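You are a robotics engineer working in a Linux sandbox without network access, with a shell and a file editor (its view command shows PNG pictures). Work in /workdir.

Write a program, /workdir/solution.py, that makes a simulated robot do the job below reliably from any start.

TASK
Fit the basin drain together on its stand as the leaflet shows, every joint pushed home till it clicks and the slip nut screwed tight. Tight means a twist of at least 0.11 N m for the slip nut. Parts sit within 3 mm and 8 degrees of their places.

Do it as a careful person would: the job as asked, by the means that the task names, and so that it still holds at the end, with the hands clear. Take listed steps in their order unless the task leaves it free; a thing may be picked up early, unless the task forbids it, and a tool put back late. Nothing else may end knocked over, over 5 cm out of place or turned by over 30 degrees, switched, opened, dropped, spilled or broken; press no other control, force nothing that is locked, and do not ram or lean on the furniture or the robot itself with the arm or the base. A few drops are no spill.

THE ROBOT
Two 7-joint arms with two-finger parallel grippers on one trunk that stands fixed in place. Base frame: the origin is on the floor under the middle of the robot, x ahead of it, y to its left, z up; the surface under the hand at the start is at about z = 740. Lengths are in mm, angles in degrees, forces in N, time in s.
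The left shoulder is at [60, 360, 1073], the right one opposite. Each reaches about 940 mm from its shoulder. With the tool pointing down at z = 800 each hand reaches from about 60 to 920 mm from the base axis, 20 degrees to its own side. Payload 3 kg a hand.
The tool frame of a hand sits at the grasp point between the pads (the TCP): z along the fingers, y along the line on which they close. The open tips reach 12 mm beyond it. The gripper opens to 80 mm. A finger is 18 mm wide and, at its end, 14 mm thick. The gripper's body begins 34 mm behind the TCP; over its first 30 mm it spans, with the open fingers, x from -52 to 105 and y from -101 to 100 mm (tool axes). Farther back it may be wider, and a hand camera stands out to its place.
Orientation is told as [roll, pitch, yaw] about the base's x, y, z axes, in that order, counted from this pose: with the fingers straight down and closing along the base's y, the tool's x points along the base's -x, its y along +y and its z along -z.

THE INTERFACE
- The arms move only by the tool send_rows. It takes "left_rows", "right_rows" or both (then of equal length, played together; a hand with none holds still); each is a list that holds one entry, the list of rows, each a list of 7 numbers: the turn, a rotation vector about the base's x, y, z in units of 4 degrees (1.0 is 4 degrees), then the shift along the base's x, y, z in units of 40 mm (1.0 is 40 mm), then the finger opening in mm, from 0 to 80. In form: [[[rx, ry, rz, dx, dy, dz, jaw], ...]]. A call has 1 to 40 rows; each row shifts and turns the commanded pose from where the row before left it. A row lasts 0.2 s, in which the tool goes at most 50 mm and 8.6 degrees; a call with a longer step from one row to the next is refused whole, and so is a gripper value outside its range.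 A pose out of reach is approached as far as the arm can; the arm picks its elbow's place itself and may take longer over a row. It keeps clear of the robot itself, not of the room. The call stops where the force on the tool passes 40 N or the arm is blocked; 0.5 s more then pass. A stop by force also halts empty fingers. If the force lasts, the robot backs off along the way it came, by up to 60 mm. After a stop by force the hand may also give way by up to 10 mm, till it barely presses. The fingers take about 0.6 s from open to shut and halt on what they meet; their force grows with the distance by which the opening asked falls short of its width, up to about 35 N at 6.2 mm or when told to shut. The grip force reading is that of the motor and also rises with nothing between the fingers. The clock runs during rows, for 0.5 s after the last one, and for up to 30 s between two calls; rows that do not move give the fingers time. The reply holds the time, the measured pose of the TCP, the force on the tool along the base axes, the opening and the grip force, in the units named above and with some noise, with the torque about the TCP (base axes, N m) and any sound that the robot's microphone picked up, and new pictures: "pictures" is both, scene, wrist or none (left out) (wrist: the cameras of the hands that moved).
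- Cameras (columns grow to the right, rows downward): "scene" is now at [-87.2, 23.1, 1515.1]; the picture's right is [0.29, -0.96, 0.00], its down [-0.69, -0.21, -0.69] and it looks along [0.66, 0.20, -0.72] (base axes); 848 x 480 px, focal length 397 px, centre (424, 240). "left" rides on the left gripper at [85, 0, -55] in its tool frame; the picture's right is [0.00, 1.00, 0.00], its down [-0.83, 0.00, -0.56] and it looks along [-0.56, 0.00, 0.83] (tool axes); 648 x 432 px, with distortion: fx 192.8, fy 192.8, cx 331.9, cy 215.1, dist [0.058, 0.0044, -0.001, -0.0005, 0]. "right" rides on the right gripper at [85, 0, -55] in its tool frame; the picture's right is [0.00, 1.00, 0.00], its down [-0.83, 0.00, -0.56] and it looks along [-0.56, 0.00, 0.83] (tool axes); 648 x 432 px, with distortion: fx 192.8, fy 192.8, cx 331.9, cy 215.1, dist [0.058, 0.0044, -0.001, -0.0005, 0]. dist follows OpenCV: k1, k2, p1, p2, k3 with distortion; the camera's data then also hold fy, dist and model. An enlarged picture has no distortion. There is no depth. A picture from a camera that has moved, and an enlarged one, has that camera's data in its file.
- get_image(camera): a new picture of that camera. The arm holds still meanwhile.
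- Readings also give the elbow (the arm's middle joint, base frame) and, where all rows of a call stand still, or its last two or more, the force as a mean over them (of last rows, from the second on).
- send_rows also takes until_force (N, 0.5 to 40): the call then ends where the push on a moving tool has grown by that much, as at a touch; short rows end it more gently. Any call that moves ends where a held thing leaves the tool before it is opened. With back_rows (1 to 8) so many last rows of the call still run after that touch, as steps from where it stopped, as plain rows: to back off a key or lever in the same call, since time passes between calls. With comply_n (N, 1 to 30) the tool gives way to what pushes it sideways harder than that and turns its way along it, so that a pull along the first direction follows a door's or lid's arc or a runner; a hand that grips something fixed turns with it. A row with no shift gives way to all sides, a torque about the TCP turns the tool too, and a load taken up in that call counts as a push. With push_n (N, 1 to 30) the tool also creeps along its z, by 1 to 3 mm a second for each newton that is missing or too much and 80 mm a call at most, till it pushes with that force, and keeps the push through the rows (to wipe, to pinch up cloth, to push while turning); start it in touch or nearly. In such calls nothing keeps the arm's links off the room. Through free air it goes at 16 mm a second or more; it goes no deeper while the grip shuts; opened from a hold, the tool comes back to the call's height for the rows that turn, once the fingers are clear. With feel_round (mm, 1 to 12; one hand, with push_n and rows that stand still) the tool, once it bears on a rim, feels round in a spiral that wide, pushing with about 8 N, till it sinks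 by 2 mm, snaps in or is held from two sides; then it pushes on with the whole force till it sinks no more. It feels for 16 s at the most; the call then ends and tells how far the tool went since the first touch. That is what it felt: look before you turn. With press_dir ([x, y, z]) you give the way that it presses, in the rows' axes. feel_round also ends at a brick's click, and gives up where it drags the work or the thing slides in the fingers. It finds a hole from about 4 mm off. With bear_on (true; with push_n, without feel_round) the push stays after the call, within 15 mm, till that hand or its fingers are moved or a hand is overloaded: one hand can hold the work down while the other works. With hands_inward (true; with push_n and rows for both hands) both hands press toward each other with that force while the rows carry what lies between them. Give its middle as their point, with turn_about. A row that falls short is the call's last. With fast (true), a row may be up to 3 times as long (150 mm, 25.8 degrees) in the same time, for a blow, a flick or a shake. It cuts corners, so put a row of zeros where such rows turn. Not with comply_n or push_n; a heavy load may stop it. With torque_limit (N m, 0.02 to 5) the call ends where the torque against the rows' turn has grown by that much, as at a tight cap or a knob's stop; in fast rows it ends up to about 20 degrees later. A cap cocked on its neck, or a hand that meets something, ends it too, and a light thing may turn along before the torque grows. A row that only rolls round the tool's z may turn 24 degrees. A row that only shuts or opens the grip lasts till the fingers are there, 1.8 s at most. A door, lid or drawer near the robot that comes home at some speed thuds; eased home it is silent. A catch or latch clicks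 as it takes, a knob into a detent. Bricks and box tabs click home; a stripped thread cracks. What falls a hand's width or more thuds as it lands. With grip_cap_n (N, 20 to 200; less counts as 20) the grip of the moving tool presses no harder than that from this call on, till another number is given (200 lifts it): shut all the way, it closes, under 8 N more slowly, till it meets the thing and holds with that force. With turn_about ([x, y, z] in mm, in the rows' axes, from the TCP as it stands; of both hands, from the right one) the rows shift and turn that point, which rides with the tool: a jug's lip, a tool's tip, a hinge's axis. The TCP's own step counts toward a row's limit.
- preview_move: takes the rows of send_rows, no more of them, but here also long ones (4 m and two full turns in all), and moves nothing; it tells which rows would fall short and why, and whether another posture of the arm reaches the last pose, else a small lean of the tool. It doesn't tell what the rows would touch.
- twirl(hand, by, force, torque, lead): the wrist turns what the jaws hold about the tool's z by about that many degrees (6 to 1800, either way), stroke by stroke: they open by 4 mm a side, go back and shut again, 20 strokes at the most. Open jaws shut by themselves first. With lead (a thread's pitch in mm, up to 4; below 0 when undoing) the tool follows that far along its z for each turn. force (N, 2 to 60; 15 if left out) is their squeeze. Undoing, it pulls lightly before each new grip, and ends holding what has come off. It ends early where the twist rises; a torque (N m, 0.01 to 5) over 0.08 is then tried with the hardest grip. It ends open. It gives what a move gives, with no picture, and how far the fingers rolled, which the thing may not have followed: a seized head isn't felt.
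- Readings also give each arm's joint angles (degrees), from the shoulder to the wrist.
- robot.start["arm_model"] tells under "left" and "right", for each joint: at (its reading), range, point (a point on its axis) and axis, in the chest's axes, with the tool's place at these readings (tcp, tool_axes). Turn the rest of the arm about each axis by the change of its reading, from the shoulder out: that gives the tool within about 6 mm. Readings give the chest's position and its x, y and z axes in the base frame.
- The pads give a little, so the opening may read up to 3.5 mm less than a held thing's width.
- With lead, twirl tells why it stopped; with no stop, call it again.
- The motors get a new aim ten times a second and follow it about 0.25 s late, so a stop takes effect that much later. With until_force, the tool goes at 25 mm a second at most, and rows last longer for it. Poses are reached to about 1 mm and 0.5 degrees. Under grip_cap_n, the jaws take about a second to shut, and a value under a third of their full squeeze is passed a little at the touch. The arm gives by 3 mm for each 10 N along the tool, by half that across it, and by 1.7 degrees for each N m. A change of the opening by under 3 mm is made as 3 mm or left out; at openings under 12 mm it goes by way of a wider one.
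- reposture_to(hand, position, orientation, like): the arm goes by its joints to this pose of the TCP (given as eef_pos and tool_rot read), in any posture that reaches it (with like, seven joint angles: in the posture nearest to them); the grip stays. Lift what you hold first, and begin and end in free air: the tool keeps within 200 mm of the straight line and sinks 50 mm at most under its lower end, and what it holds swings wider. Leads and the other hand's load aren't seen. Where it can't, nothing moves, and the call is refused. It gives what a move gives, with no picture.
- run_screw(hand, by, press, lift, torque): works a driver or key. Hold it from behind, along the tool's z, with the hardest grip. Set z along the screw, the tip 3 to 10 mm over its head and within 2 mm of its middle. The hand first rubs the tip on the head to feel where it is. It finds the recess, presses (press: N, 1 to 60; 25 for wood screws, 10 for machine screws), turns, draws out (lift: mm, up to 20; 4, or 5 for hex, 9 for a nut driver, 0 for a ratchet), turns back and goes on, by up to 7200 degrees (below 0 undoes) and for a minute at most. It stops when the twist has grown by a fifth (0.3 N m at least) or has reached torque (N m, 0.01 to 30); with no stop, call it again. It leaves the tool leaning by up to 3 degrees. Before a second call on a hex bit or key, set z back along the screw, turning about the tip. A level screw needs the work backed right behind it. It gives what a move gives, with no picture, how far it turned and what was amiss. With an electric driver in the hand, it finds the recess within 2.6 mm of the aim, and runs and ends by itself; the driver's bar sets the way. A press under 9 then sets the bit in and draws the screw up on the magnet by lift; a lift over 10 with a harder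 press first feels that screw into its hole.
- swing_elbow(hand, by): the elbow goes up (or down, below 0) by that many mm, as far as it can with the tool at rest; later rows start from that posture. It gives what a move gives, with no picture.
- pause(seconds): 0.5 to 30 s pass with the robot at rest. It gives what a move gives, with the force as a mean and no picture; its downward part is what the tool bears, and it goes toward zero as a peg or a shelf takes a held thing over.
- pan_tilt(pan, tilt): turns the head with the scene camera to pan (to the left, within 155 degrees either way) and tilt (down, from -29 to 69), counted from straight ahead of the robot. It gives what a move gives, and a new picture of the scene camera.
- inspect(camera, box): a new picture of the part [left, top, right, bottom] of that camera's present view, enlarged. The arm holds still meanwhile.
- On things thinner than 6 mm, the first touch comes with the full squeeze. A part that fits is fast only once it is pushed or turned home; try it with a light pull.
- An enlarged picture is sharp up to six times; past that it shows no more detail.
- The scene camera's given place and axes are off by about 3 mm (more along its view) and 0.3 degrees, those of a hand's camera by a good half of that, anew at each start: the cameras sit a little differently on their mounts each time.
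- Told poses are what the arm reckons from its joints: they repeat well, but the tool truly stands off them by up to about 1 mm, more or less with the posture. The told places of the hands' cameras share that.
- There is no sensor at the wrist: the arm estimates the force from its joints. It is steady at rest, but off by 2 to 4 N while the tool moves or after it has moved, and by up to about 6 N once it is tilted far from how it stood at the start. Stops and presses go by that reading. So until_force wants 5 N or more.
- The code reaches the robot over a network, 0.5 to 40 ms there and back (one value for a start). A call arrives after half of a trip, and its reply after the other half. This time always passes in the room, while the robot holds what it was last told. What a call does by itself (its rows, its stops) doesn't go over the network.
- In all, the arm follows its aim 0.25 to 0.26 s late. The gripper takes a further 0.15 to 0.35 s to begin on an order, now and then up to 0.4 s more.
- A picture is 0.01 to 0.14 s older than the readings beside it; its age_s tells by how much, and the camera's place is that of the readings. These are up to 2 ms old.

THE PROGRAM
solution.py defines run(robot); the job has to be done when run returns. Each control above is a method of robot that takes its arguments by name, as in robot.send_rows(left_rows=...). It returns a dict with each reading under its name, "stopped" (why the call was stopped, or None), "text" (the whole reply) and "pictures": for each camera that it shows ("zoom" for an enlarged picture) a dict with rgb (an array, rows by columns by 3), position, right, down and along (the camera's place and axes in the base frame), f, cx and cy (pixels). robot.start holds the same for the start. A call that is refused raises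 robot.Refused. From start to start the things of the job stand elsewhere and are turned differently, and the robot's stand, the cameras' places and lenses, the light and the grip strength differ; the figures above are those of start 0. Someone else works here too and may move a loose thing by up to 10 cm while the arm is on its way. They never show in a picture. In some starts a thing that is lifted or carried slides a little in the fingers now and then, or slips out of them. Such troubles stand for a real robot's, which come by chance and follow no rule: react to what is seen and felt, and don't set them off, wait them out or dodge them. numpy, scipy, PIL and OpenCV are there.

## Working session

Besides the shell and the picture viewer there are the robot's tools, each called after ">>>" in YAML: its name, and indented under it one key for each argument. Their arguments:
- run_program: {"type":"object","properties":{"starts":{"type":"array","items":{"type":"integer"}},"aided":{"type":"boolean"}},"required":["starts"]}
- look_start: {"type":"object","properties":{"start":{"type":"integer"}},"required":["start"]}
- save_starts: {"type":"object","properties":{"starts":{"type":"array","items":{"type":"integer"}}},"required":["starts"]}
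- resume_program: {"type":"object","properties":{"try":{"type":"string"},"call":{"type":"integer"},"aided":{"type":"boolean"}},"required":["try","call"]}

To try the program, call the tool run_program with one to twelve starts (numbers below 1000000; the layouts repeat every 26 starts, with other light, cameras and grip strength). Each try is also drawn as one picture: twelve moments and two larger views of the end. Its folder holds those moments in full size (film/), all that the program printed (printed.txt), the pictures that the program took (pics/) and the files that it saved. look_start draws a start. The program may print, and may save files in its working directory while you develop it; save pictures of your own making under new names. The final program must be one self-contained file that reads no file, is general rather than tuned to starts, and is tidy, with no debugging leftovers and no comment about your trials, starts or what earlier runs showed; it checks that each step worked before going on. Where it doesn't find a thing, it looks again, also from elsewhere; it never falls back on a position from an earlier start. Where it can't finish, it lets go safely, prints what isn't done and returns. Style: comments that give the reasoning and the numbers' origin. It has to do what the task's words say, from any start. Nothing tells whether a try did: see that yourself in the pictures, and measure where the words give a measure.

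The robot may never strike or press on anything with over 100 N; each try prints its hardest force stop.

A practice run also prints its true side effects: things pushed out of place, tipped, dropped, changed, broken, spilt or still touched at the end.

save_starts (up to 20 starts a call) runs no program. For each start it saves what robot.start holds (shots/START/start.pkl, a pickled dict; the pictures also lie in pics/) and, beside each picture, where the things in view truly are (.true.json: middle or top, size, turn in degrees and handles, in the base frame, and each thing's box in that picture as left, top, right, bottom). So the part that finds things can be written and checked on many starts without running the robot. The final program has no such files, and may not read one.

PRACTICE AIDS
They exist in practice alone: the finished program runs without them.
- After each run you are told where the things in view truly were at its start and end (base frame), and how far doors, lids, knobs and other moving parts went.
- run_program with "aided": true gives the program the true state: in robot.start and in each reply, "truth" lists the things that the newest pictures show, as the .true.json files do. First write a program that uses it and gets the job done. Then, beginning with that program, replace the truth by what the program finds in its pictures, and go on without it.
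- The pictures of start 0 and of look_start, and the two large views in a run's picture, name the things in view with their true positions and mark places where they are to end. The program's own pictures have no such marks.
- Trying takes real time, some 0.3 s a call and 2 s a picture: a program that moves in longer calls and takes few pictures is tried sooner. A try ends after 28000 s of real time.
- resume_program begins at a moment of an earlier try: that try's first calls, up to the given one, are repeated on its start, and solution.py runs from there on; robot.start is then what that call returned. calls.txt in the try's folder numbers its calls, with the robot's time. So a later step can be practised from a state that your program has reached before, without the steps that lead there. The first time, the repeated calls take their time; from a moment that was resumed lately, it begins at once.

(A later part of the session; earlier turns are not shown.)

```bash
cd /workdir; sed -n 421,830p solution.py
```

```text
        low = np.maximum(self.limits[:, 0] + 25 - Q, 0) / 25
        high = np.maximum(Q - self.limits[:, 1] + 25, 0) / 25
        weight = np.array([0, 0, 1 / 60, 0, 1 / 200, 0, 0]) ** 2
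        return (low ** 2 + high ** 2 + weight * Q ** 2).sum(1), 2 * (high - low) / 25 + 2 * weight * Q

    def solve(self, goals, near=None):
        """Elbow-up postures for the tool poses goals, and which of them truly get there.

        With near, the postures that follow on from those; else the least strained ones.
        """
        if near is None:
            Q = np.tile([0.0, 20, 0, 110, 0, 60, 0], (len(goals), 1))
            wrist = goals[:, :3, 3] - 200 * goals[:, :3, 2] - self.points[0]
            facing = heading(self.chain(Q[:1])[0][0, :3, 3] - self.points[0])
            Q[:, 0] = (np.degrees(np.arctan2(wrist[:, 1], wrist[:, 0])) - facing) * self.axes[0, 2]
            T, axes, _ = self.chain(Q)
            M = np.swapaxes(T[:, :3, :3], 1, 2) @ goals[:, :3, :3]
            roll = np.degrees(np.arctan2(M[:, 1, 0] - M[:, 0, 1], M[:, 0, 0] + M[:, 1, 1]))
            Q[:, 6] = roll * np.sign((axes[:, 6] * T[:, :3, 2]).sum(1))
        else:
            Q = np.broadcast_to(near, (len(goals), 7)).astype(float)
        rounds = 36 if near is None else 14
        for i in range(rounds + 1):
            T, axes, points = self.chain(Q)
            miss = np.hstack([(goals[:, :3, 3] - T[:, :3, 3]) / 250,
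                              Rotation.from_matrix(goals[:, :3, :3] @ np.swapaxes(T[:, :3, :3], 1, 2)).as_rotvec()])
            if i == rounds:
                return Q, (norm(miss[:, :3], axis=1) < 1.0 / 250) & (norm(miss[:, 3:], axis=1) < 0.006)
            J = np.concatenate([np.cross(axes, T[:, None, :3, 3] - points) / 250, axes], 2)
            ease = np.zeros_like(Q)
            if near is None and 6 < i < rounds - 5:  # the spare freedom goes to easing the strain
                ease = np.radians(np.clip(-250 * self.strain(Q)[1], -8, 8))
            for _ in range(2):  # the second time without the joints that would run into their ends
                rest = miss - (J * ease[:, :, None]).sum(1)
                damped = np.linalg.solve(np.swapaxes(J, 1, 2) @ J + 2e-3 * np.eye(6), rest[..., None])
                step = np.degrees(ease + (J @ damped)[..., 0])
                free = ~((Q <= self.limits[:, 0]) & (step < 0) | (Q >= self.limits[:, 1]) & (step > 0))
                if free.all():
                    break
                J, ease = J * free[:, :, None], ease * free
            Q = Q + step / np.maximum(np.abs(step).max(1, keepdims=True) / 25, 1)
            if near is None and i <= 6:  # the last joint may go round either way
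                middle = self.limits[6].mean()
                Q[:, 6] = (Q[:, 6] - middle + 180) % 360 - 180 + middle
                Q[:, :6] = np.clip(Q[:, :6], *self.limits[:6].T)
            else:
                Q = np.clip(Q, *self.limits.T)

    def balls(self, Q):
        """The tool's poses, and the upper arm, forearm and wrist as balls (with 10 mm of room)."""
        T, axes, p = self.chain(Q)
        shoulder, elbow, wrist = p[:, 1], p[:, 3], p[:, 5]
        forearm = wrist + axes[:, 4] * np.sign(((elbow - wrist) * axes[:, 4]).sum(1, keepdims=True)) * 384
        spots = [((shoulder + p[:, 2]) / 2, 80), (p[:, 2], 80), (elbow + 45 * axes[:, 3], 85), (elbow - 45 * axes[:, 3], 85)]
        spots += [(forearm + (wrist - forearm) * s, 72) for s in (0.0, 0.2, 0.4)]
        spots += [(forearm + (wrist - forearm) * s + side * out * axes[:, 5], 62)
                  for s, out in ((0.6, 45), (0.8, 70), (1.0, 75)) for side in (-1, 1)]
        spots += [(wrist, 66)]
        return T, np.stack([np.hstack([c, np.full((len(Q), 1), r)]) for c, r in spots], 1)


# ----------------------------------------------------------------------------------------- seeing

TONE_WEIGHTS = np.float32([0.5, 0.6, 0.8])  # brightness counts least at an edge, as shadows have edges too
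FAINT = 0.06  # the wood's grain changes the tones by some 0.02 a pixel, the edges of parts by 0.1 and more


def ramp(x, zero, one):
    return np.clip((x - zero) / (one - zero), 0, 1)


class View:
    """One enlarged picture, or several from one place put side by side.  screen is what of the robot hides things."""

    def __init__(self, pictures, screen=Shape()):
        first = pictures[0]
        self.screen = screen
        self.eye, self.f = np.array(first['position'], float), float(first['f'])
        self.axes = np.array([first['right'], first['down'], first['along']], float)
        spans = np.array([(np.array([[0, 0], p['rgb'].shape[1::-1]]) - [p['cx'], p['cy']]) * self.f / p['f'] for p in pictures])
        low, high = spans[:, 0].min(0), spans[:, 1].max(0)
        self.centre, self.size = -low - 0.5, np.round(high - low).astype(int)  # cx and cy count from a pixel's corner
        rgb = np.zeros((*self.size[::-1], 3), np.float32)
        for p, (corner, _) in zip(pictures, spans):
            k = self.f / p['f']
            warp = np.hstack([k * np.eye(2), (corner - low + (k - 1) / 2)[:, None]])
            tile = cv2.warpAffine(p['rgb'].astype(np.float32), warp, tuple(self.size), borderMode=cv2.BORDER_REPLICATE)
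            left = max(0, int(corner[0] - low[0]))
            rgb[:, left:] = tile[:, left:]
        # Logarithms of brightness, red over green and green over blue: shade changes only the first.
        logs = np.log(cv2.GaussianBlur(rgb, (0, 0), 0.9) + 10)
        self.tones = np.dstack([logs.mean(2), logs[..., 0] - logs[..., 1], logs[..., 1] - logs[..., 2]])
        self.colours = {}

    def colour(self, name):
        """How surely each pixel has that colour.  All is told against the bench's wood, which takes out the cast."""
        if not self.colours:
            light, red, yellow = cv2.split(cv2.GaussianBlur(self.tones, (0, 0), 1.2))
            wood = (abs(red - 0.25) < 0.18) & (abs(yellow - 0.42) < 0.2)
            wood[0, 0] = True
            red, yellow = red - np.median(red[wood]), yellow - np.median(yellow[wood])
            share = wood.astype(np.float32) + 1e-3
            light = light - cv2.blur(light * share, (301, 301)) / cv2.blur(share, (301, 301))
            grey = ramp(yellow, -0.07, -0.19)
            self.colours = {
                'grey': grey, 'white': grey * ramp(light, 0.0, 0.2),
                'black': np.maximum(grey * ramp(light, 0.3, 0.0), ramp(light, -0.9, -1.3)),
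                'chrome': ramp(yellow, -0.03, -0.14) * ramp(light, 0.4, 0.2),
                'orange': ramp(red, 0.25, 0.4) * ramp(yellow, 0.15, 0.35),
                'yellow': ramp(yellow, 0.2, 0.4) * ramp(red, 0.28, 0.15), 'blue': ramp(yellow, -0.5, -0.7),
                'green': ramp(red, -0.3, -0.5) * ramp(yellow, -0.3, -0.15)}
        return self.colours[name]

    def creases(self, p):
        """The edges, smeared by 2 mm at the point p, as the cosine and sine of twice their direction; up to 1 long."""
        blur = 2.2 / self.grain(p)
        dx, dy = (cv2.Sobel(self.tones, cv2.CV_32F, *order, scale=0.25) * TONE_WEIGHTS for order in ((1, 0), (0, 1)))
        xx, yy, xy = (dx * dx).sum(2), (dy * dy).sum(2), (dx * dy).sum(2)
        pairs = blur * cv2.GaussianBlur(np.dstack([xx - yy, 2 * xy]) / (xx + yy + FAINT ** 2)[..., None], (0, 0), blur)
        return self.blank(pairs / np.maximum(norm(pairs, axis=2, keepdims=True), 1), Shape())

    def along_creases(self, creases, P, across, steps):
        """How well an outline runs along the creases, when shifted by each of the steps."""
        u, v = unit(self.pixels(P + across) - self.pixels(P)).T
        return (self.read(creases, P + steps[:, None]) * np.stack([u * u - v * v, 2 * u * v], 1)).sum(2).mean(1)

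    def pixels(self, P):
        q = (P - self.eye) @ self.axes.T
        return self.centre + self.f * q[..., :2] / np.maximum(q[..., 2:], 1.0)

    def read(self, image, P):
        """The image at the points P (n x m x 3); zero outside it."""
        return cv2.remap(image, self.pixels(P).astype(np.float32), None, cv2.INTER_LINEAR)

    def grain(self, p):
        """The mm that one pixel spans at the point p."""
        return norm(p - self.eye) / self.f

    def blank(self, image, shape, colour=None):
        """A copy of the image with zeros on the robot and on the shape's cylinders.

        Its boxes are only backdrop; but a pale colour can't be told against the tall one, the leaflet.
        """
        image, hulls = image.astype(np.float32), shape.hulls()
        tall = [hull for hull in hulls[len(shape.rods):] if colour in ('white', 'chrome') and np.ptp(hull[:, 2]) > 100]
        for hull in hulls[:len(shape.rods)] + tall + self.screen.hulls():
            if ((hull - self.eye) @ self.axes[2]).min() > 5:
                cv2.fillConvexPoly(image, cv2.convexHull(np.round(self.pixels(hull)).astype(np.int32)), 0.0)
        return image

    def outline(self, shape, others):
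        """What this view shows of the shape's outline."""
        P, across = shape.outline(self.eye)
        uv = self.pixels(P)
        seen = ((uv > 5) & (uv < self.size - 6)).all(1) & ~(others + self.screen).hides(P, self.eye)
        return P[seen], across[seen]

    def shares(self, P):
        """What each outline point counts for: they lie 4 mm apart, but those of a rim that is seen edge on fall together."""
        uv = self.pixels(P) * self.grain(P.mean(0))
        return 1 / np.exp(-cdist(uv, uv, 'sqeuclidean') / 4.5).sum(1)

    def edges(self, P, across, blur):
        """For each outline point, how far across it the picture has an edge (within about blur mm), and how surely."""
        step = self.grain(P.mean(0))
        s = step * np.arange(-(n := int(2.5 * blur / step) + 7), n + 1)
        line = P[:, None] + s[:, None] * across[:, None]
        along = 1.5 * step * np.cross(across, unit(P - self.eye))[:, None]
        tones = sum(self.read(self.tones, line + k * along) for k in (-1, 0, 1)) / 3
        slope = norm((tones[:, 2:] - tones[:, :-2]) * TONE_WEIGHTS, axis=2)
        slope = cv2.morphologyEx(slope, cv2.MORPH_TOPHAT, np.ones((1, 9), np.uint8))  # shadows and highlights have wider edges
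        before, peak, after = slope[:, :-2], slope[:, 1:-1], slope[:, 2:]
        where = s[2:-2] + step * np.clip(0.5 * (after - before) / np.maximum(2 * peak - before - after, 1e-6), -0.5, 0.5)
        weight = (peak > before) * (peak >= after) * peak ** 2 / (peak ** 2 + (FAINT / 1.5) ** 2)
        weight = weight * np.exp(-0.5 * (where / blur) ** 2)
        return (weight * where).sum(1) / (weight.sum(1) + 1e-9), weight.max(1)


def settle(view, shape, T, play, others, reach, axes=np.eye(3), pivot=None):
    """Moves the shape from the pose T till its outline lies on the picture's edges, which may be reach mm off.

    play: how far it may well be off T, along and about the axes.  Gives the pose and the share of
    the outline that found an edge.
    """
    pivot = T[:3, 3] if pivot is None else pivot
    stiff, x, found = 1 / np.array(play, float) ** 2, np.zeros(6), T
    fine = max(0.6, 1.1 * view.grain(pivot))
    for blur in [*np.geomspace(max(reach / 2, fine), fine, 9), fine, fine, fine]:
        P, across = view.outline(shape.at(found), others)
        if len(P) < 25:
            return T, 0.0
        (off, sure), shares = view.edges(P, across, blur), view.shares(P)
        J = np.hstack([across @ axes, np.radians(np.cross(P - pivot - axes @ x[:3], across) @ axes)])
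        # Each point counts as if good to 1.5 blurs, as neighbours share their errors.
        weighted = J.T * sure * shares / (1.5 * blur) ** 2
        x += np.linalg.solve(weighted @ J + np.diag(stiff), 1.3 * weighted @ off - stiff * x)
        found = moved(turn(axes @ x[3:], 1, pivot) @ T, axes @ x[:3])
    return found, float(np.average(sure, weights=shares))


def probes(view, face, P, across):
    """Points that lie 4 mm inside (+1) and outside (-1) the silhouette in the face's outline, and those signs."""
    pairs = np.stack([P - 4 * across, P + 4 * across])
    inside = face.hides(2 * pairs.reshape(-1, 3) - view.eye, view.eye).reshape(2, -1)
    rim = inside[0] != inside[1]
    return pairs[:, rim].reshape(-1, 3), np.where(inside[:, rim].ravel(), 1.0, -1.0)


def tint(view, part):
    """+1 where the picture has the part's colours, -1 where not.  Pipes are black with a coloured band."""
    colour = view.colour(part.colour)
    if part.colour in ('yellow', 'blue', 'green'):
        colour = np.maximum(colour, view.colour('black'))
    return 2 * colour - 1


def merit(view, part, T, others, edges):
    """How well the part at T explains the picture, up to 1: by its edges and by the colours along its silhouette.

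    Up to 40 % of it may be hidden without loss.
    """
    face = part.face.at(T)
    outline = face.outline(view.eye)
    P, signs = probes(view, face, *outline)
    if not len(P):
        return 0.0
    # Colours count where nothing else shows, both inside and outside.
    shown = view.read(view.blank(np.ones(view.size[::-1]), others, part.colour), P.reshape(2, -1, 3)).min(0)
    agrees = (view.read(tint(view, part), P.reshape(2, -1, 3)) * signs.reshape(2, -1)).mean(0)
    in_sight = len(view.outline(face, others)[0]) / len(outline[0])
    return float(edges * min(in_sight / 0.6, 1) + shown @ agrees / max(shown.sum(), 0.6 * len(shown))) / 2


# A thing on the bench keeps its height and stays level, but for the errors of the camera's place.
ON_BENCH = (15, 15, 0.5, 0.2, 0.2, 15)
LEANING = (15, 15, 10, 10, 10, 15)


def confirm(view, part, T, others, reach=6.0):
    """The part's pose near T, and its merit."""
    def fit(play, reach, doubt):
        found, edges = settle(view, part.shape, T, play, others, reach, pivot=place(T, part.middle[None])[0])
        if (others.distance(place(found, part.skin)) < -5).mean() > 0.2:  # it can't be inside something else
            return found, 0.0
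        return found, merit(view, part, found, others, edges) - doubt

    fits = [fit(ON_BENCH, reach, 0.0)]
    if part.holds and others.distance(place(T, part.skin)).min() < 3:  # a part that fell may lean on what it touches
        fits.append(fit(LEANING, 12.0, 0.05))
    return max(fits, key=lambda found: found[1])


def search(view, part, others, area, expected=None):
    """Looks for the part lying any way with its middle in the area (x, y, x, y); gives its best pose and merit.

    It is favoured to lie as expected, since the tee looks much the same upside down.
    """
    grid = np.mgrid[area[0]:area[2]:5.0, area[1]:area[3]:5.0, 0:1].reshape(3, -1).T
    centre = grid.mean(0) + (BENCH_Z + 25) * EZ
    if part.holds:  # where the stand's board is, it would lie on that
        grid[:, 2] = 20 * (others.distance(grid + (BENCH_Z + 10) * EZ) < 0)
    colour, agrees = (view.blank(image, others, part.colour) for image in (view.colour(part.colour), tint(view, part)))
    creases = view.creases(centre)

    def favour(T):
        return 0.1 if expected is not None and norm(gap(part.nearest(T, expected), expected)[1]) < 20 else 0.0

    def rough_merits(T, steps):
        """For the part at T shifted by each of the steps; some 80 points of its outline do for that."""
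        face = part.face.at(T)
        P, across = face.outline(view.eye)
        P, across = P[::1 + len(P) // 90], across[::1 + len(P) // 90]
        Q, signs = probes(view, face, P, across)
        colours = view.read(agrees, Q + steps[:, None]) @ signs / len(Q) if len(Q) else 0.0
        return (view.along_creases(creases, P, across, steps) + colours) / 2

    patch = np.mgrid[-20:21:10.0, -20:21:10.0, 0:1].reshape(3, -1).T
    guesses = []
    for lies in part.lies(float(np.clip(900 / part.size, 4, 15))):  # no point moves by over 16 mm in a step
        if part is PARTS['leaflet']:  # it faces the robot
            lies = lies[lies[:, 0, 0] > 0.6]
        spots = grid
        if len(grid) > 500 and part.colour != 'chrome':  # only where its colour shows; but chrome mirrors the wood
            spots = grid[view.read(colour, (grid + place(lies[0], part.middle[None]))[None] + patch[:, None]).mean(0) > 0.12]
        # The outline changes slowly with the place, so one serves for a tile a quarter of the distance wide.
        tiles = np.floor(spots[:, :2] / (norm(centre - view.eye) / 4)) @ [1, 1000]
        for tile in np.unique(tiles):
            here = spots[tiles == tile]
            for T in lies:
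                scores = rough_merits(moved(T, here.mean(0)), here - here.mean(0))
                guesses.append((scores.max() + favour(T), moved(T, here[scores.argmax()])))
    guesses.sort(key=lambda guess: -guess[0])
    likely = [T for score, T in guesses[:10] if score > 0.6 * guesses[0][0] > 0] + ([] if expected is None else [expected])
    if part.face is FLANGE:
        likely = [board_heading(view, part, T, others) for T in likely]
    fits = [confirm(view, part, T, others) for T in likely]
    return max(fits, key=lambda found: found[1] + favour(found[0]), default=(None, 0.0))


def board_heading(view, stand, T, others):
    """The stand at T, turned about its flange till the board's edges fit.  The board has the bench's colour."""
    T = settle(view, stand.face, T, ON_BENCH, others, 6.0)[0]

    def support(turned):
        P, across = view.outline(stand.shape.at(turned), others)
        return view.edges(P, across, 2.5)[1].sum() if len(P) else 0.0

    return max((T @ turn(EZ, a) for a in np.arange(0, 360, 1.5)), key=support)


def wall_line(view, others):
    """The y of the studs on the left, which begin 20 mm beyond the bench's edge; no grain runs that way."""
    def support(y):
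        P = np.array([[x, y, BENCH_Z] for x in np.arange(600, 1050, 5.0)])
        return view.edges(P, np.tile(EY, (len(P), 1)), 2.5)[1][~others.hides(P, view.eye)].sum()

    return max(np.arange(560, 950, 2.0), key=support) + 20


# --------------------------------------------------------------------------------------- planning

class Joint:
    """A part's seat in the stand's frame, the way it goes there, onto what, and how far it is from first touch to home."""

    def __init__(self, seat, way, onto, depth=SOCKET, clicks=True):
        self.seat, self.way, self.onto, self.depth, self.clicks, self.level = seat, way, onto, depth, clicks, way[2] == 0

    def mouth(self, part):
        """The point of the joint's axis at which the part's leading end first touches."""
        return self.seat[:3, 3] + self.way * ((part.skin @ self.seat[:3, :3].T @ self.way).max() - self.depth)


# In the leaflet's order.  Each seat follows from the one before, the parts' lengths and the depth of a socket.
JOINTS = {
    'medium pipe': Joint(shift([0, 0, 67]), -EZ, 'stand'),
    'tee': Joint(shift([0, 0, 142]), -EZ, 'medium pipe'),
    'long pipe': Joint(shift([94, 0, 149.2]) @ turn(EY, 90), -EX, 'tee'),
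    'trap': Joint(shift([126, 0, 149.2]), -EX, 'long pipe'),
    'adapter': Joint(shift([243, 0, 109.1]), -EZ, 'trap'),
    'tailpiece': Joint(shift([243, 0, 170]), -EZ, 'adapter', 40, clicks=False),
    'slip nut': Joint(shift([243, 0, 190]), -EZ, 'tailpiece', 22, clicks=False),  # from there it falls onto the thread
    'short pipe': Joint(shift([0, 0, 208]), -EZ, 'tee'),
    'cap': Joint(shift([0, 0, 221]), -EZ, 'short pipe', 16),
}
NUT_LOOSE = shift([243, 0, 150])  # where the nut comes to rest on the thread
NUT_PITCH, NUT_TRAVEL = 2.2, 6.5  # it seats after three turns
NUT_AHEAD, NUT_OPEN = 4.0, 64.0   # the pads' middle lies that far beyond the TCP; the opening clears the ribs by 4.5 mm
ASTRIDE = 22.0    # with that opening the fingertips sit astride a part that lies, and on the rim of one that stands
STAND_OFF = 22.0  # between two parts while the hand looks at their joint
HOVER = 85.0      # the hand looks at a part from this far back: there its camera's axis meets the fingers'
LEAN = 100.0      # how far from straight down the fingers may point
SECOND_GRASP = 2.5  # what putting a part down in between costs; 1 is about a joint at the end of its range
SLACK = 2.5       # what a plan may be off when its part has been measured again
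GIVE = 15.0       # to push with 30 N an arm has to aim that far beyond home, as it gives, and so does one that holds the stand
BACK_OFF = 50.0   # then the fingers are clear of what they let go

# Where to feel for a joint, which takes a part that is up to 0.9 mm off: spots 1.25 mm apart, the likeliest first.
# The first number is along the camera's line of sight, where it errs half as much again as across it.
TOUCHES = sorted((1.25 * np.array([i + j / 2, 0.87 * j]) for i in range(-6, 7) for j in range(-3, 4)),
                 key=lambda spot: norm(spot / [1.5, 1]))[:36]


def backed(T, by):
    return T @ shift(-by * EZ)


def open_for(width):
    return min(80.0, width + 20.0)


def balls_at(T, balls):
    return np.concatenate([place(T, balls[:, :3]), np.broadcast_to(balls[:, 3:], (len(T), len(balls), 1))], 2)


class Balls:
    """An arm in one posture, as a thing in the other's way."""

    def __init__(self, balls):
        self.middles, self.radii = balls[:, :3], balls[:, 3]

    def skin(self):
        return np.vstack([self.middles - self.radii[:, None], self.middles + self.radii[:, None]])

    def distance(self, P):
        return (cdist(P, self.middles) - self.radii).min(1)


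class Room:
    """What an arm must keep clear of: things (Shape or Balls), the wall on the left, and the bench.

    slack: how much of the room wanted may be given up.
    """

    def __init__(self, things, wall=np.inf, slack=0.0, floor=BENCH_Z):
        self.wall, self.slack, self.floor = wall, slack, floor - slack
        self.things = [(thing, skin.min(0), skin.max(0)) for thing in things for skin in [thing.skin()]]

    def clearance(self, balls):
        """For n sets of balls (n x m x 4), the room that each has; what is over 30 mm is not told apart."""
        P, r = balls[..., :3].reshape(-1, 3), balls[..., 3].ravel()
        room = np.minimum(self.wall - P[:, 1] - r, 30)
        lowest, highest = np.ascontiguousarray(P.T - r - 30), np.ascontiguousarray(P.T + r + 30)
        for thing, low, high in self.things:
            near = np.flatnonzero((lowest < high[:, None]).all(0) & (highest > low[:, None]).all(0))
            room[near] = np.minimum(room[near], thing.distance(P[near]) - r[near])
        room = np.minimum(room + self.slack, 5 * (P[:, 2] - r - self.floor))  # the bench's height is surer than the rest
        return room.reshape(balls.shape[:2]).min(1)

    def around(self, T, balls):
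        """The room that the balls have when carried to each of the poses T; in batches, to spare the memory."""
```

```bash
cd /workdir; sed -n 831,1190p solution.py
```

```text
        return np.concatenate([self.clearance(balls_at(some, balls)) for some in np.array_split(T, 1 + len(T) // 100)])


class Grasps:
    """All ways to hold a part, as the tool's poses in its frame, and the widths.

    Grasps of one kind differ only by a spin or a reversal that leaves the part looking the same.
    """

    def __init__(self, part):
        # The pads' middle is 4 mm beyond the TCP.  The trap has only one hold, and lies far out: it needs more choice.
        step, backs = (7.5, (4, 9)) if part is PARTS['trap'] else (15, (3,))
        steps = np.arange(0, 360, step)
        poses, widths, touches, alone = [], [], [], Room([part.shape], floor=-np.inf)
        for point, axis, width in part.holds:
            y = square_to(axis)[0]
            first = pose(np.column_stack([np.cross(y, axis), y, axis]), point)
            tools = np.array([first @ turn(EZ, a) for a in steps])[:, None] @ np.array([turn(EY, a) for a in steps])
            tools = np.array([backed(tools, back) for back in backs]).reshape(-1, 4, 4)
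            for back, opening in ((0, width + 2), (0, open_for(width)), (20, open_for(width)), (40, open_for(width))):
                tools = tools[alone.around(backed(tools, back), hand_balls(opening)) > 0]
            poses.append(tools)
            widths += [width] * len(tools)
            line = point + np.outer(np.arange(-15.5, 16), axis)
            line = place(inv(tools), line[part.shape.distance(line + (width / 2 - 1) * y) < 0])
            touches.append((np.abs(line[..., ::2] - [0, 4]) < 9).all(2).sum(1))
        self.poses, self.widths = np.concatenate(poses), np.array(widths)
        self.risks = 1.5 * ramp(np.concatenate(touches), 13, 8)  # a pad that touches along less than 13 mm may lose the part
        sight = unit(part.middle - place(self.poses, HAND_CAMERA[None])[:, 0])
        slant = np.degrees(np.arccos(np.abs(sight[:, 2])))
        self.risks += 1.5 * ramp(slant, 33, 20)  # seen end on, it hardly shows how it leans
        self.kinds = np.arange(len(self.poses))
        self.alike = np.eye(4)[None]
        if part.is_round:
            traits = self.poses[:, 2] * (np.sign(self.poses[:, 2, 3:]) if part.reversible else 1)
            self.kinds = np.unique(np.round(traits, 2) + 0.0, axis=0, return_inverse=True)[1].ravel()
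            self.alike = np.array([turn(EZ, a) @ end for a in steps for end in [UPRIGHT, UPSIDE_DOWN][:1 + part.reversible]])

    def by_kind(self, costs):
        """The least cost of each kind, along the last axis."""
        best = np.full((self.kinds.max() + 1, *costs.shape[:-1]), np.inf)
        np.minimum.at(best, self.kinds, costs.T)
        return best.T

    def over_bench(self, T):
        """Which grasps the bench itself allows on the part at T."""
        tools = T @ self.poses
        clear = Room([]).around(tools, hand_balls(open_for(self.widths.min()))) > 0
        return clear & (-tools[:, 2, 2] > np.cos(np.radians(LEAN)))


@functools.cache
def grasps_of(name):
    return Grasps(PARTS[name])


@functools.cache
def load_balls(part):
    """Points on the part, some 10 mm apart at the least."""
    skin = part.skin[np.unique(np.round(part.skin / 14), axis=0, return_index=True)[1]]
    return np.hstack([skin, np.zeros((len(skin), 1))])


def rate(arm, room, stations):
    """The cost of n ways of doing a thing (inf: can't be done), and the arm's posture at the first station of each.

    stations: the tool's poses (n x 4 x 4) and its balls, for each place that the hand goes through
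    in straight moves.
    """
    down = -stations[0][0][:, 2, 2]
    costs, postures = np.full(len(down), np.inf), np.zeros((len(down), 7))
    live = np.flatnonzero(down > np.cos(np.radians(LEAN)))
    gaps = np.full(len(down), 30.0)
    for tools, balls in stations[::-1]:
        if len(live):
            gaps[live] = np.minimum(gaps[live], room.around(tools[live], balls))
            live = live[gaps[live] > 0]
    strain, Q = np.zeros(len(down)), None
    for tools, _ in stations:
        if not len(live):
            return costs, postures
        first = Q is None
        Q, reached = arm.solve(tools[live], Q)
        if first:
            postures[live] = Q
        gaps[live] = np.minimum(gaps[live], room.clearance(arm.balls(Q)[1]))
        strain[live] = np.maximum(strain[live], arm.strain(Q)[0])
        good = reached & (gaps[live] > 0)
        live, Q = live[good], Q[good]
    whims = (stations[0][0][:, :3, :3] * arm.whim).sum((1, 2))
    costs[live] = (strain + 1.5 * np.exp(-gaps.clip(0) / 5) + 0.6 * (1 - down) + whims)[live]
    return costs, postures


def pick_stations(tools, width):
    """Looking, coming in, and lifted; putting a part down is the same backwards."""
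    wide, shut = hand_balls(open_for(width)), hand_balls(width)
    return [(backed(tools, HOVER), wide), (backed(tools, HOVER / 2), wide), (tools, wide), (moved(tools, 40 * EZ), shut)]


def fit_stations(tools, width, way, depth):
    """Looking at the joint, half way, home, pushing, let go and backed off."""
    shut, loose = hand_balls(width - 1), hand_balls(width + 14)
    far = -(depth + STAND_OFF) * way
    return [(moved(tools, far), shut), (moved(tools, far / 2), shut), (tools, shut), (moved(tools, GIVE * way), shut[-3:]),
            (tools, loose), (backed(tools, BACK_OFF / 2), loose), (backed(tools, BACK_OFF), loose)]


def rate_grasps(arm, room, grasps, places, stations, tried=True):
    """rate() for the grasps of a part (columns) at each of some places (rows)."""
    costs, postures = np.full((len(places), len(grasps.poses)), np.inf), np.zeros((len(places), len(grasps.poses), 7))
    for width in np.unique(grasps.widths):
        these = (grasps.widths == width) & tried
        tools = places[:, None] @ grasps.poses[these]
        found = rate(arm, room, stations(tools.reshape(-1, 4, 4), width))
        costs[:, these], postures[:, these] = found[0].reshape(tools.shape[:2]), found[1].reshape(*tools.shape[:2], 7)
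    return costs + grasps.risks, postures


def spare_places(room, part, front):
    """For each of the part's rests, poses to put it down in: at the clearest spot of each strip of the bench."""
    spots = []
    for y in np.arange(-220, room.wall - 200, 150):
        grid = np.mgrid[front + part.size:800:15, y:y + 150:15, 0:1].reshape(3, -1).T
        free = np.min([shape.distance(grid + (BENCH_Z + 20) * EZ) for shape, _, _ in room.things], axis=0)
        spots.append(grid[(np.minimum(free, part.size + 80) - 0.12 * grid[:, 0]).argmax()])  # near is better than far
    for lies in part.lies(30):
        places = np.array([moved(lie, spot) for spot in spots for lie in lies])
        yield places[room.around(moved(places, 8 * EZ), load_balls(part)) > 15]


def via_bench(arms, rooms, name, front, before, after):
    """Ways to put the part down and take it anew: the places, and for each hand the cost by place and kind of grasp.

    before, after: for each hand and kind of grasp, the cost up to the put-down, and from the new pick on.
    """
    part, grasps = PARTS[name], grasps_of(name)

    def at_places(hand, places, flat, elsewhere):
        """For some 30 of the kinds, spread over the cheaper ones: what they cost at each place, and elsewhere."""
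        kinds = np.unique(grasps.kinds[flat & np.isfinite(elsewhere[grasps.kinds])])
        kinds = kinds[np.argsort(elsewhere[kinds])][:90]
        tried = flat & np.isin(grasps.kinds, kinds[::1 + len(kinds) // 35])
        return grasps.by_kind(rate_grasps(arms[hand], rooms[hand], grasps, places, pick_stations, tried)[0]) + elsewhere

    found, costs = [], {hand: [] for hand in arms}
    for rest, places in zip(part.rests, spare_places(rooms['left'], part, front)):
        flat = grasps.over_bench(rest)
        if any(np.isfinite(before[hand][grasps.kinds[flat]]).any() for hand in arms):
            onward = np.min([at_places(hand, places, flat, after[hand]).min(1) for hand in arms], axis=0)
            onward += SECOND_GRASP + (part.is_round and abs(rest[2, 2]) < 0.9)  # on its side it may roll
            found.append(places[np.isfinite(onward)])
            for hand in arms:
                costs[hand].append(at_places(hand, found[-1], flat, before[hand]) + onward[np.isfinite(onward), None])
    nowhere = np.full((1, grasps.kinds.max() + 1), np.inf)
    return np.concatenate(found + [UPRIGHT[None]]), {hand: np.vstack(costs[hand] + [nowhere]) for hand in arms}


def plan_pick(arms, rooms, name, T, fit_costs, front):
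    """Chooses how to take the part that lies at T: (hand, grasp, posture at the hover, poses to put it down in).

    fit_costs tells for each hand what it costs to fit the part in each kind of grasp.  Where no
    grasp serves both for taking and for fitting, the part is put down another way in between.
    """
    grasps = grasps_of(name)
    picks, postures = {}, {}
    for hand, arm in arms.items():
        (picks[hand],), (postures[hand],) = rate_grasps(arm, rooms[hand], grasps, T[None], pick_stations)
    takes = {hand: grasps.by_kind(picks[hand]) for hand in arms}
    if np.isinf(list(takes.values())).all():
        return None

    def by_way_of_bench(after):
        places, costs = via_bench(arms, rooms, name, front, takes, after)
        return [(table.min(), hand, kind, places[np.argsort(table[:, kind])[:min(6, np.isfinite(table[:, kind]).sum())]])
                for hand, table in costs.items() for kind in [table.min(0).argmin()]]

    plans = [(costs.min(), hand, costs.argmin(), None) for hand in arms for costs in [takes[hand] + fit_costs[hand]]]
    if min(plan[0] for plan in plans) > SECOND_GRASP:
        plans += by_way_of_bench(fit_costs)
    if min(plan[0] for plan in plans) == np.inf:  # twice, then: the first time just to bring other grasps within reach
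        anyhow = grasps.by_kind(np.where(grasps.over_bench(T), 0, np.inf))
        later = via_bench(arms, rooms, name, front, dict.fromkeys(arms, anyhow), fit_costs)[1]
        plans += by_way_of_bench({hand: later[hand].min(0) for hand in arms})
    cost, hand, kind, places = min(plans, key=lambda plan: plan[0])
    index = np.where(grasps.kinds == kind, picks[hand], np.inf).argmin()
    return None if np.isinf(cost) else (hand, index, postures[hand][index], places)


def plan_strokes(arms, rooms, centre):
    """Chooses how to turn the nut about the point centre: (hand, first pose of the tool, arc, posture at the hover).

    The tailpiece stands 65 mm proud of the nut, and the gripper's body begins 34 mm behind the
    pads.  So the hand can't come from above and roll: it comes from the side and swings round.
    """
    tools = np.array([shift(centre) @ turn(EZ, a) @ pose(TOOL_DOWN) @ turn(EY, lean) @ shift(-NUT_AHEAD * EZ)
                      for lean in (-82, -74, -66, 66, 74, 82) for a in np.arange(0, 360, 7.5)])
    balls, plans = hand_balls(NUT_OPEN), []
    for hand, arm in arms.items():
        for arc in (90, 75, 60, 45, 30):
            swung = [turn(EZ, -a, centre) @ tools for a in range(0, arc + 1, 15)]
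            path = [backed(tools, HOVER), backed(tools, HOVER / 2), *swung, *(moved(T, -NUT_TRAVEL * EZ) for T in swung[::-1])]
            costs, postures = rate(arm, rooms[hand], [(T, balls) for T in path])
            plans.append((costs.min() + 120 / arc, hand, tools[costs.argmin()], arc, postures[costs.argmin()]))
    cost, *plan = min(plans, key=lambda plan: plan[0])
    return None if np.isinf(cost) else plan


def plan_drag(arms, rooms, name, T, fit_costs, front):
    """Chooses how to draw the part at T to where it can be taken, with the fingertips pressing on it or just behind it.

    Gives (hand, the tool's pose in the part's frame, the pull, posture at the hover).
    """
    part, grasps, balls = PARTS[name], grasps_of(name), hand_balls(ASTRIDE)
    middle, skin, alone = place(T, part.middle[None])[0], place(T, part.skin), Room([part.shape.at(T)], floor=BENCH_Z - 1)
    top = shift([*middle[:2], skin[:, 2].max()])
    on_top = np.array([top @ turn(EZ, a) @ pose(TOOL_DOWN) @ turn(EY, lean) @ turn(EZ, roll) @ shift(-13 * EZ)
                       for lean in (0, 15, 30, 42, 54, 66) for a in range(0, 360 if lean else 1, 15)
                       for roll in range(0, 360, 15)])
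    easiest = {hand: on_top[np.argsort(rate(arm, rooms[hand], [(on_top, balls)])[0])[:50]] for hand, arm in arms.items()}

    def starts(hand, way):
        """Poses let down onto the part or the bench, and a cost: the tips should hook it from behind and from both sides."""
        behind = ((middle - skin) @ way).max()
        tools = np.concatenate([moved(easiest[hand], 16 * EZ - back * way) for back in (0, 0.7 * behind, behind + 14)])
        for drop in [8] * 12 + [4, 2, 1, 0.5]:
            tools = moved(tools, np.outer(alone.around(moved(tools, -drop * EZ), balls) > 0, -drop * EZ))
        side = np.cross(EZ, way)
        ahead, *sides = (ramp(alone.around(moved(tools, 6 * d), balls), 0, -4) for d in (way, side, -side))
        return tools, 2 * (1 - ahead) + 1.5 * (1 - np.minimum(*sides))

    def room_at(poses):
        return rooms['left'].around(moved(poses, 8 * EZ), load_balls(part))

    def worth(end):
        """What taking the part costs there; where that can't be done yet, nearer and freer is better."""
        costs = [(min(norm(end[:2, 3] - arm.points[0, :2]) for arm in arms.values()) - room_at(end[None])[0]) / 20]
        for hand, arm in arms.items():
            takes = grasps.by_kind(rate_grasps(arm, rooms[hand], grasps, end[None], pick_stations)[0][0])
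            costs.append((takes + np.minimum(fit_costs[hand], 2 * SECOND_GRASP)).min())
        return min(costs)

    plans = [(np.inf,)]
    for way in (turn(EZ, angle)[:3, 0] for angle in range(0, 360, 20)):
        starts_of = functools.cache(functools.partial(starts, way=way))
        for by in (35, 70, 120, 190):
            pull = by * way
            swept = np.array([moved(T, far * way) for far in range(by, 0, -15)])
            if room_at(swept).min() < min(room_at(T[None])[0] - 1, 4) or middle[0] + pull[0] < front + part.size / 2:
                break
            then = functools.cache(functools.partial(worth, moved(T, pull)))
            for hand, arm in arms.items():
                tools, doubts = starts_of(hand)
                path = [moved(backed(tools, back), 20 * EZ) for back in (HOVER - 20, 0)]
                path += [moved(tools, far * way) for far in np.linspace(0, by, 2 + by // 20)] + [moved(tools, pull + 40 * EZ)]
                costs, postures = rate(arm, rooms[hand], [(poses, balls) for poses in path])
                costs += doubts + by / 100
                best = costs.argmin()
                if np.isfinite(costs[best]):
                    plans.append((costs[best] + then(), hand, inv(T) @ tools[best], pull, postures[best]))
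            if plans[-1][0] < 12:  # the part can be taken there: no need to draw it farther
                break
    cost, *plan = min(plans, key=lambda plan: plan[0])
    return None if np.isinf(cost) else plan


def find_route(arm, room, start, goal, balls):
    """Postures that lead from start to goal by straight moves of the joints, or None.  balls: the hand and its load."""
    def sweep(Q):
        tools, links = arm.balls(Q)
        return tools[:, :3, 3], np.minimum(room.clearance(links), room.around(tools, balls))

    ends, spare = sweep(np.array([start, goal]))

    def is_free(a, b):
        spots, gaps = sweep(np.linspace(a, b, 3 + int(np.abs(b - a).max() / 1.5)))
        # The room wanted, but near either end only what is there.
        return (gaps >= np.minimum((spare - 2 + wanted / 120 * cdist(spots, ends)).min(1), wanted)).all()

    def ways_out(q):
        """Postures that the arm gets to freely from q, each with a cost; straight up is cheapest."""
        T = arm.chain(q[None])[0][0]
        out = (T[:3, 3] - arm.points[0]) * [1, 1, 0]
        up = EZ - 0.3 * ramp(norm(out), 600, 720) * unit(out)  # a hand that is far out also has to come nearer
        steps = [by * up for by in (50, 110, 200)]
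        steps += [by * way + height * up for way in (-T[:3, 2], -EX, EX, -EY, EY) for by, height in ((70, 70), (160, 30))]
        postures = arm.solve(np.array([moved(T, step) for step in steps]), q)[0]
        return [(0, q)] + [(step[2] + 3 * norm(step[:2]), p) for step, p in zip(steps, postures) if is_free(q, p)]

    scatter = np.random.default_rng(0)
    for wanted in (18, 8):
        if is_free(start, goal):
            return [goal]
        lasts = ways_out(goal)
        pairs = sorted(((h + k, a, b) for h, a in ways_out(start) for k, b in lasts), key=lambda pair: pair[0])
        for _, a, b in pairs:
            if is_free(a, b):
                return [a, b, goal]
        for _ in range(150):
            _, a, b = pairs[scatter.integers(len(pairs))]
            detour = np.clip((a + b) / 2 + scatter.normal(0, 20, 7) - 15 * np.eye(7)[1], *arm.limits.T)  # the shoulder raised
            if is_free(a, detour) and is_free(detour, b):
                return [a, detour, b, goal]
    return None


# ------------------------------------------------------------------------------------------ robot

class Trouble(Exception):
    """A step did not work out; the job takes a fresh look and tries again."""


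HANDS = ('left', 'right')
PARKED = {'left': (450, 480, 1170), 'right': (450, -330, 1150)}  # there neither arm hides the bench from the head


def other(hand):
    return HANDS[hand == 'left']


class Load:
    """A part in a hand: hold is its pose in the tool frame, width the one at which it is gripped."""

    def __init__(self, hand, name, hold, width):
        self.hand, self.name, self.hold, self.width, self.part = hand, name, hold, width, PARTS[name]
        self.tried, self.failures = False, 0  # whether it has touched its joint, and how often fitting it was broken off

    def balls(self):
        return balls_at(self.hold[None], load_balls(self.part))[0]


class Body:
    """The robot's calls, in terms of poses."""

    def __init__(self, robot):
        self.robot, self.now = robot, dict(robot.start)
        chest = pose(np.array(self.now['chest axes']).T, self.now['chest position'])
        self.arms = {hand: Arm(self.now['arm_model'][hand], chest) for hand in HANDS}
        self.lenses = dict(self.now['pictures'])
        self.mounts = {hand: inv(self.tool(hand)) @ self.camera_pose(hand) for hand in HANDS}
        self.jaws = {hand: 80.0 for hand in HANDS}
        self.offsets = {}  # how far each hand's camera sits off its told place, in the tool frame
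        self.load = None
        self.heard = ''  # the sounds since this was last emptied

    def camera_pose(self, camera):
        lens = self.lenses[camera]
        return pose(np.array([lens['right'], lens['down'], lens['along']]).T, lens['position'])

    def tool(self, hand):
        R = Rotation.from_euler('xyz', self.now[hand + '_tool_rot'], degrees=True).as_matrix()
        return pose(R @ TOOL_DOWN, self.now[hand + '_eef_pos'])

    def joints(self, hand):
        return np.array(self.now[hand + '_joint angles'], float)

    def width(self, hand):
        return float(self.now[hand + '_grip_width'])

    def carries(self, hand):
```

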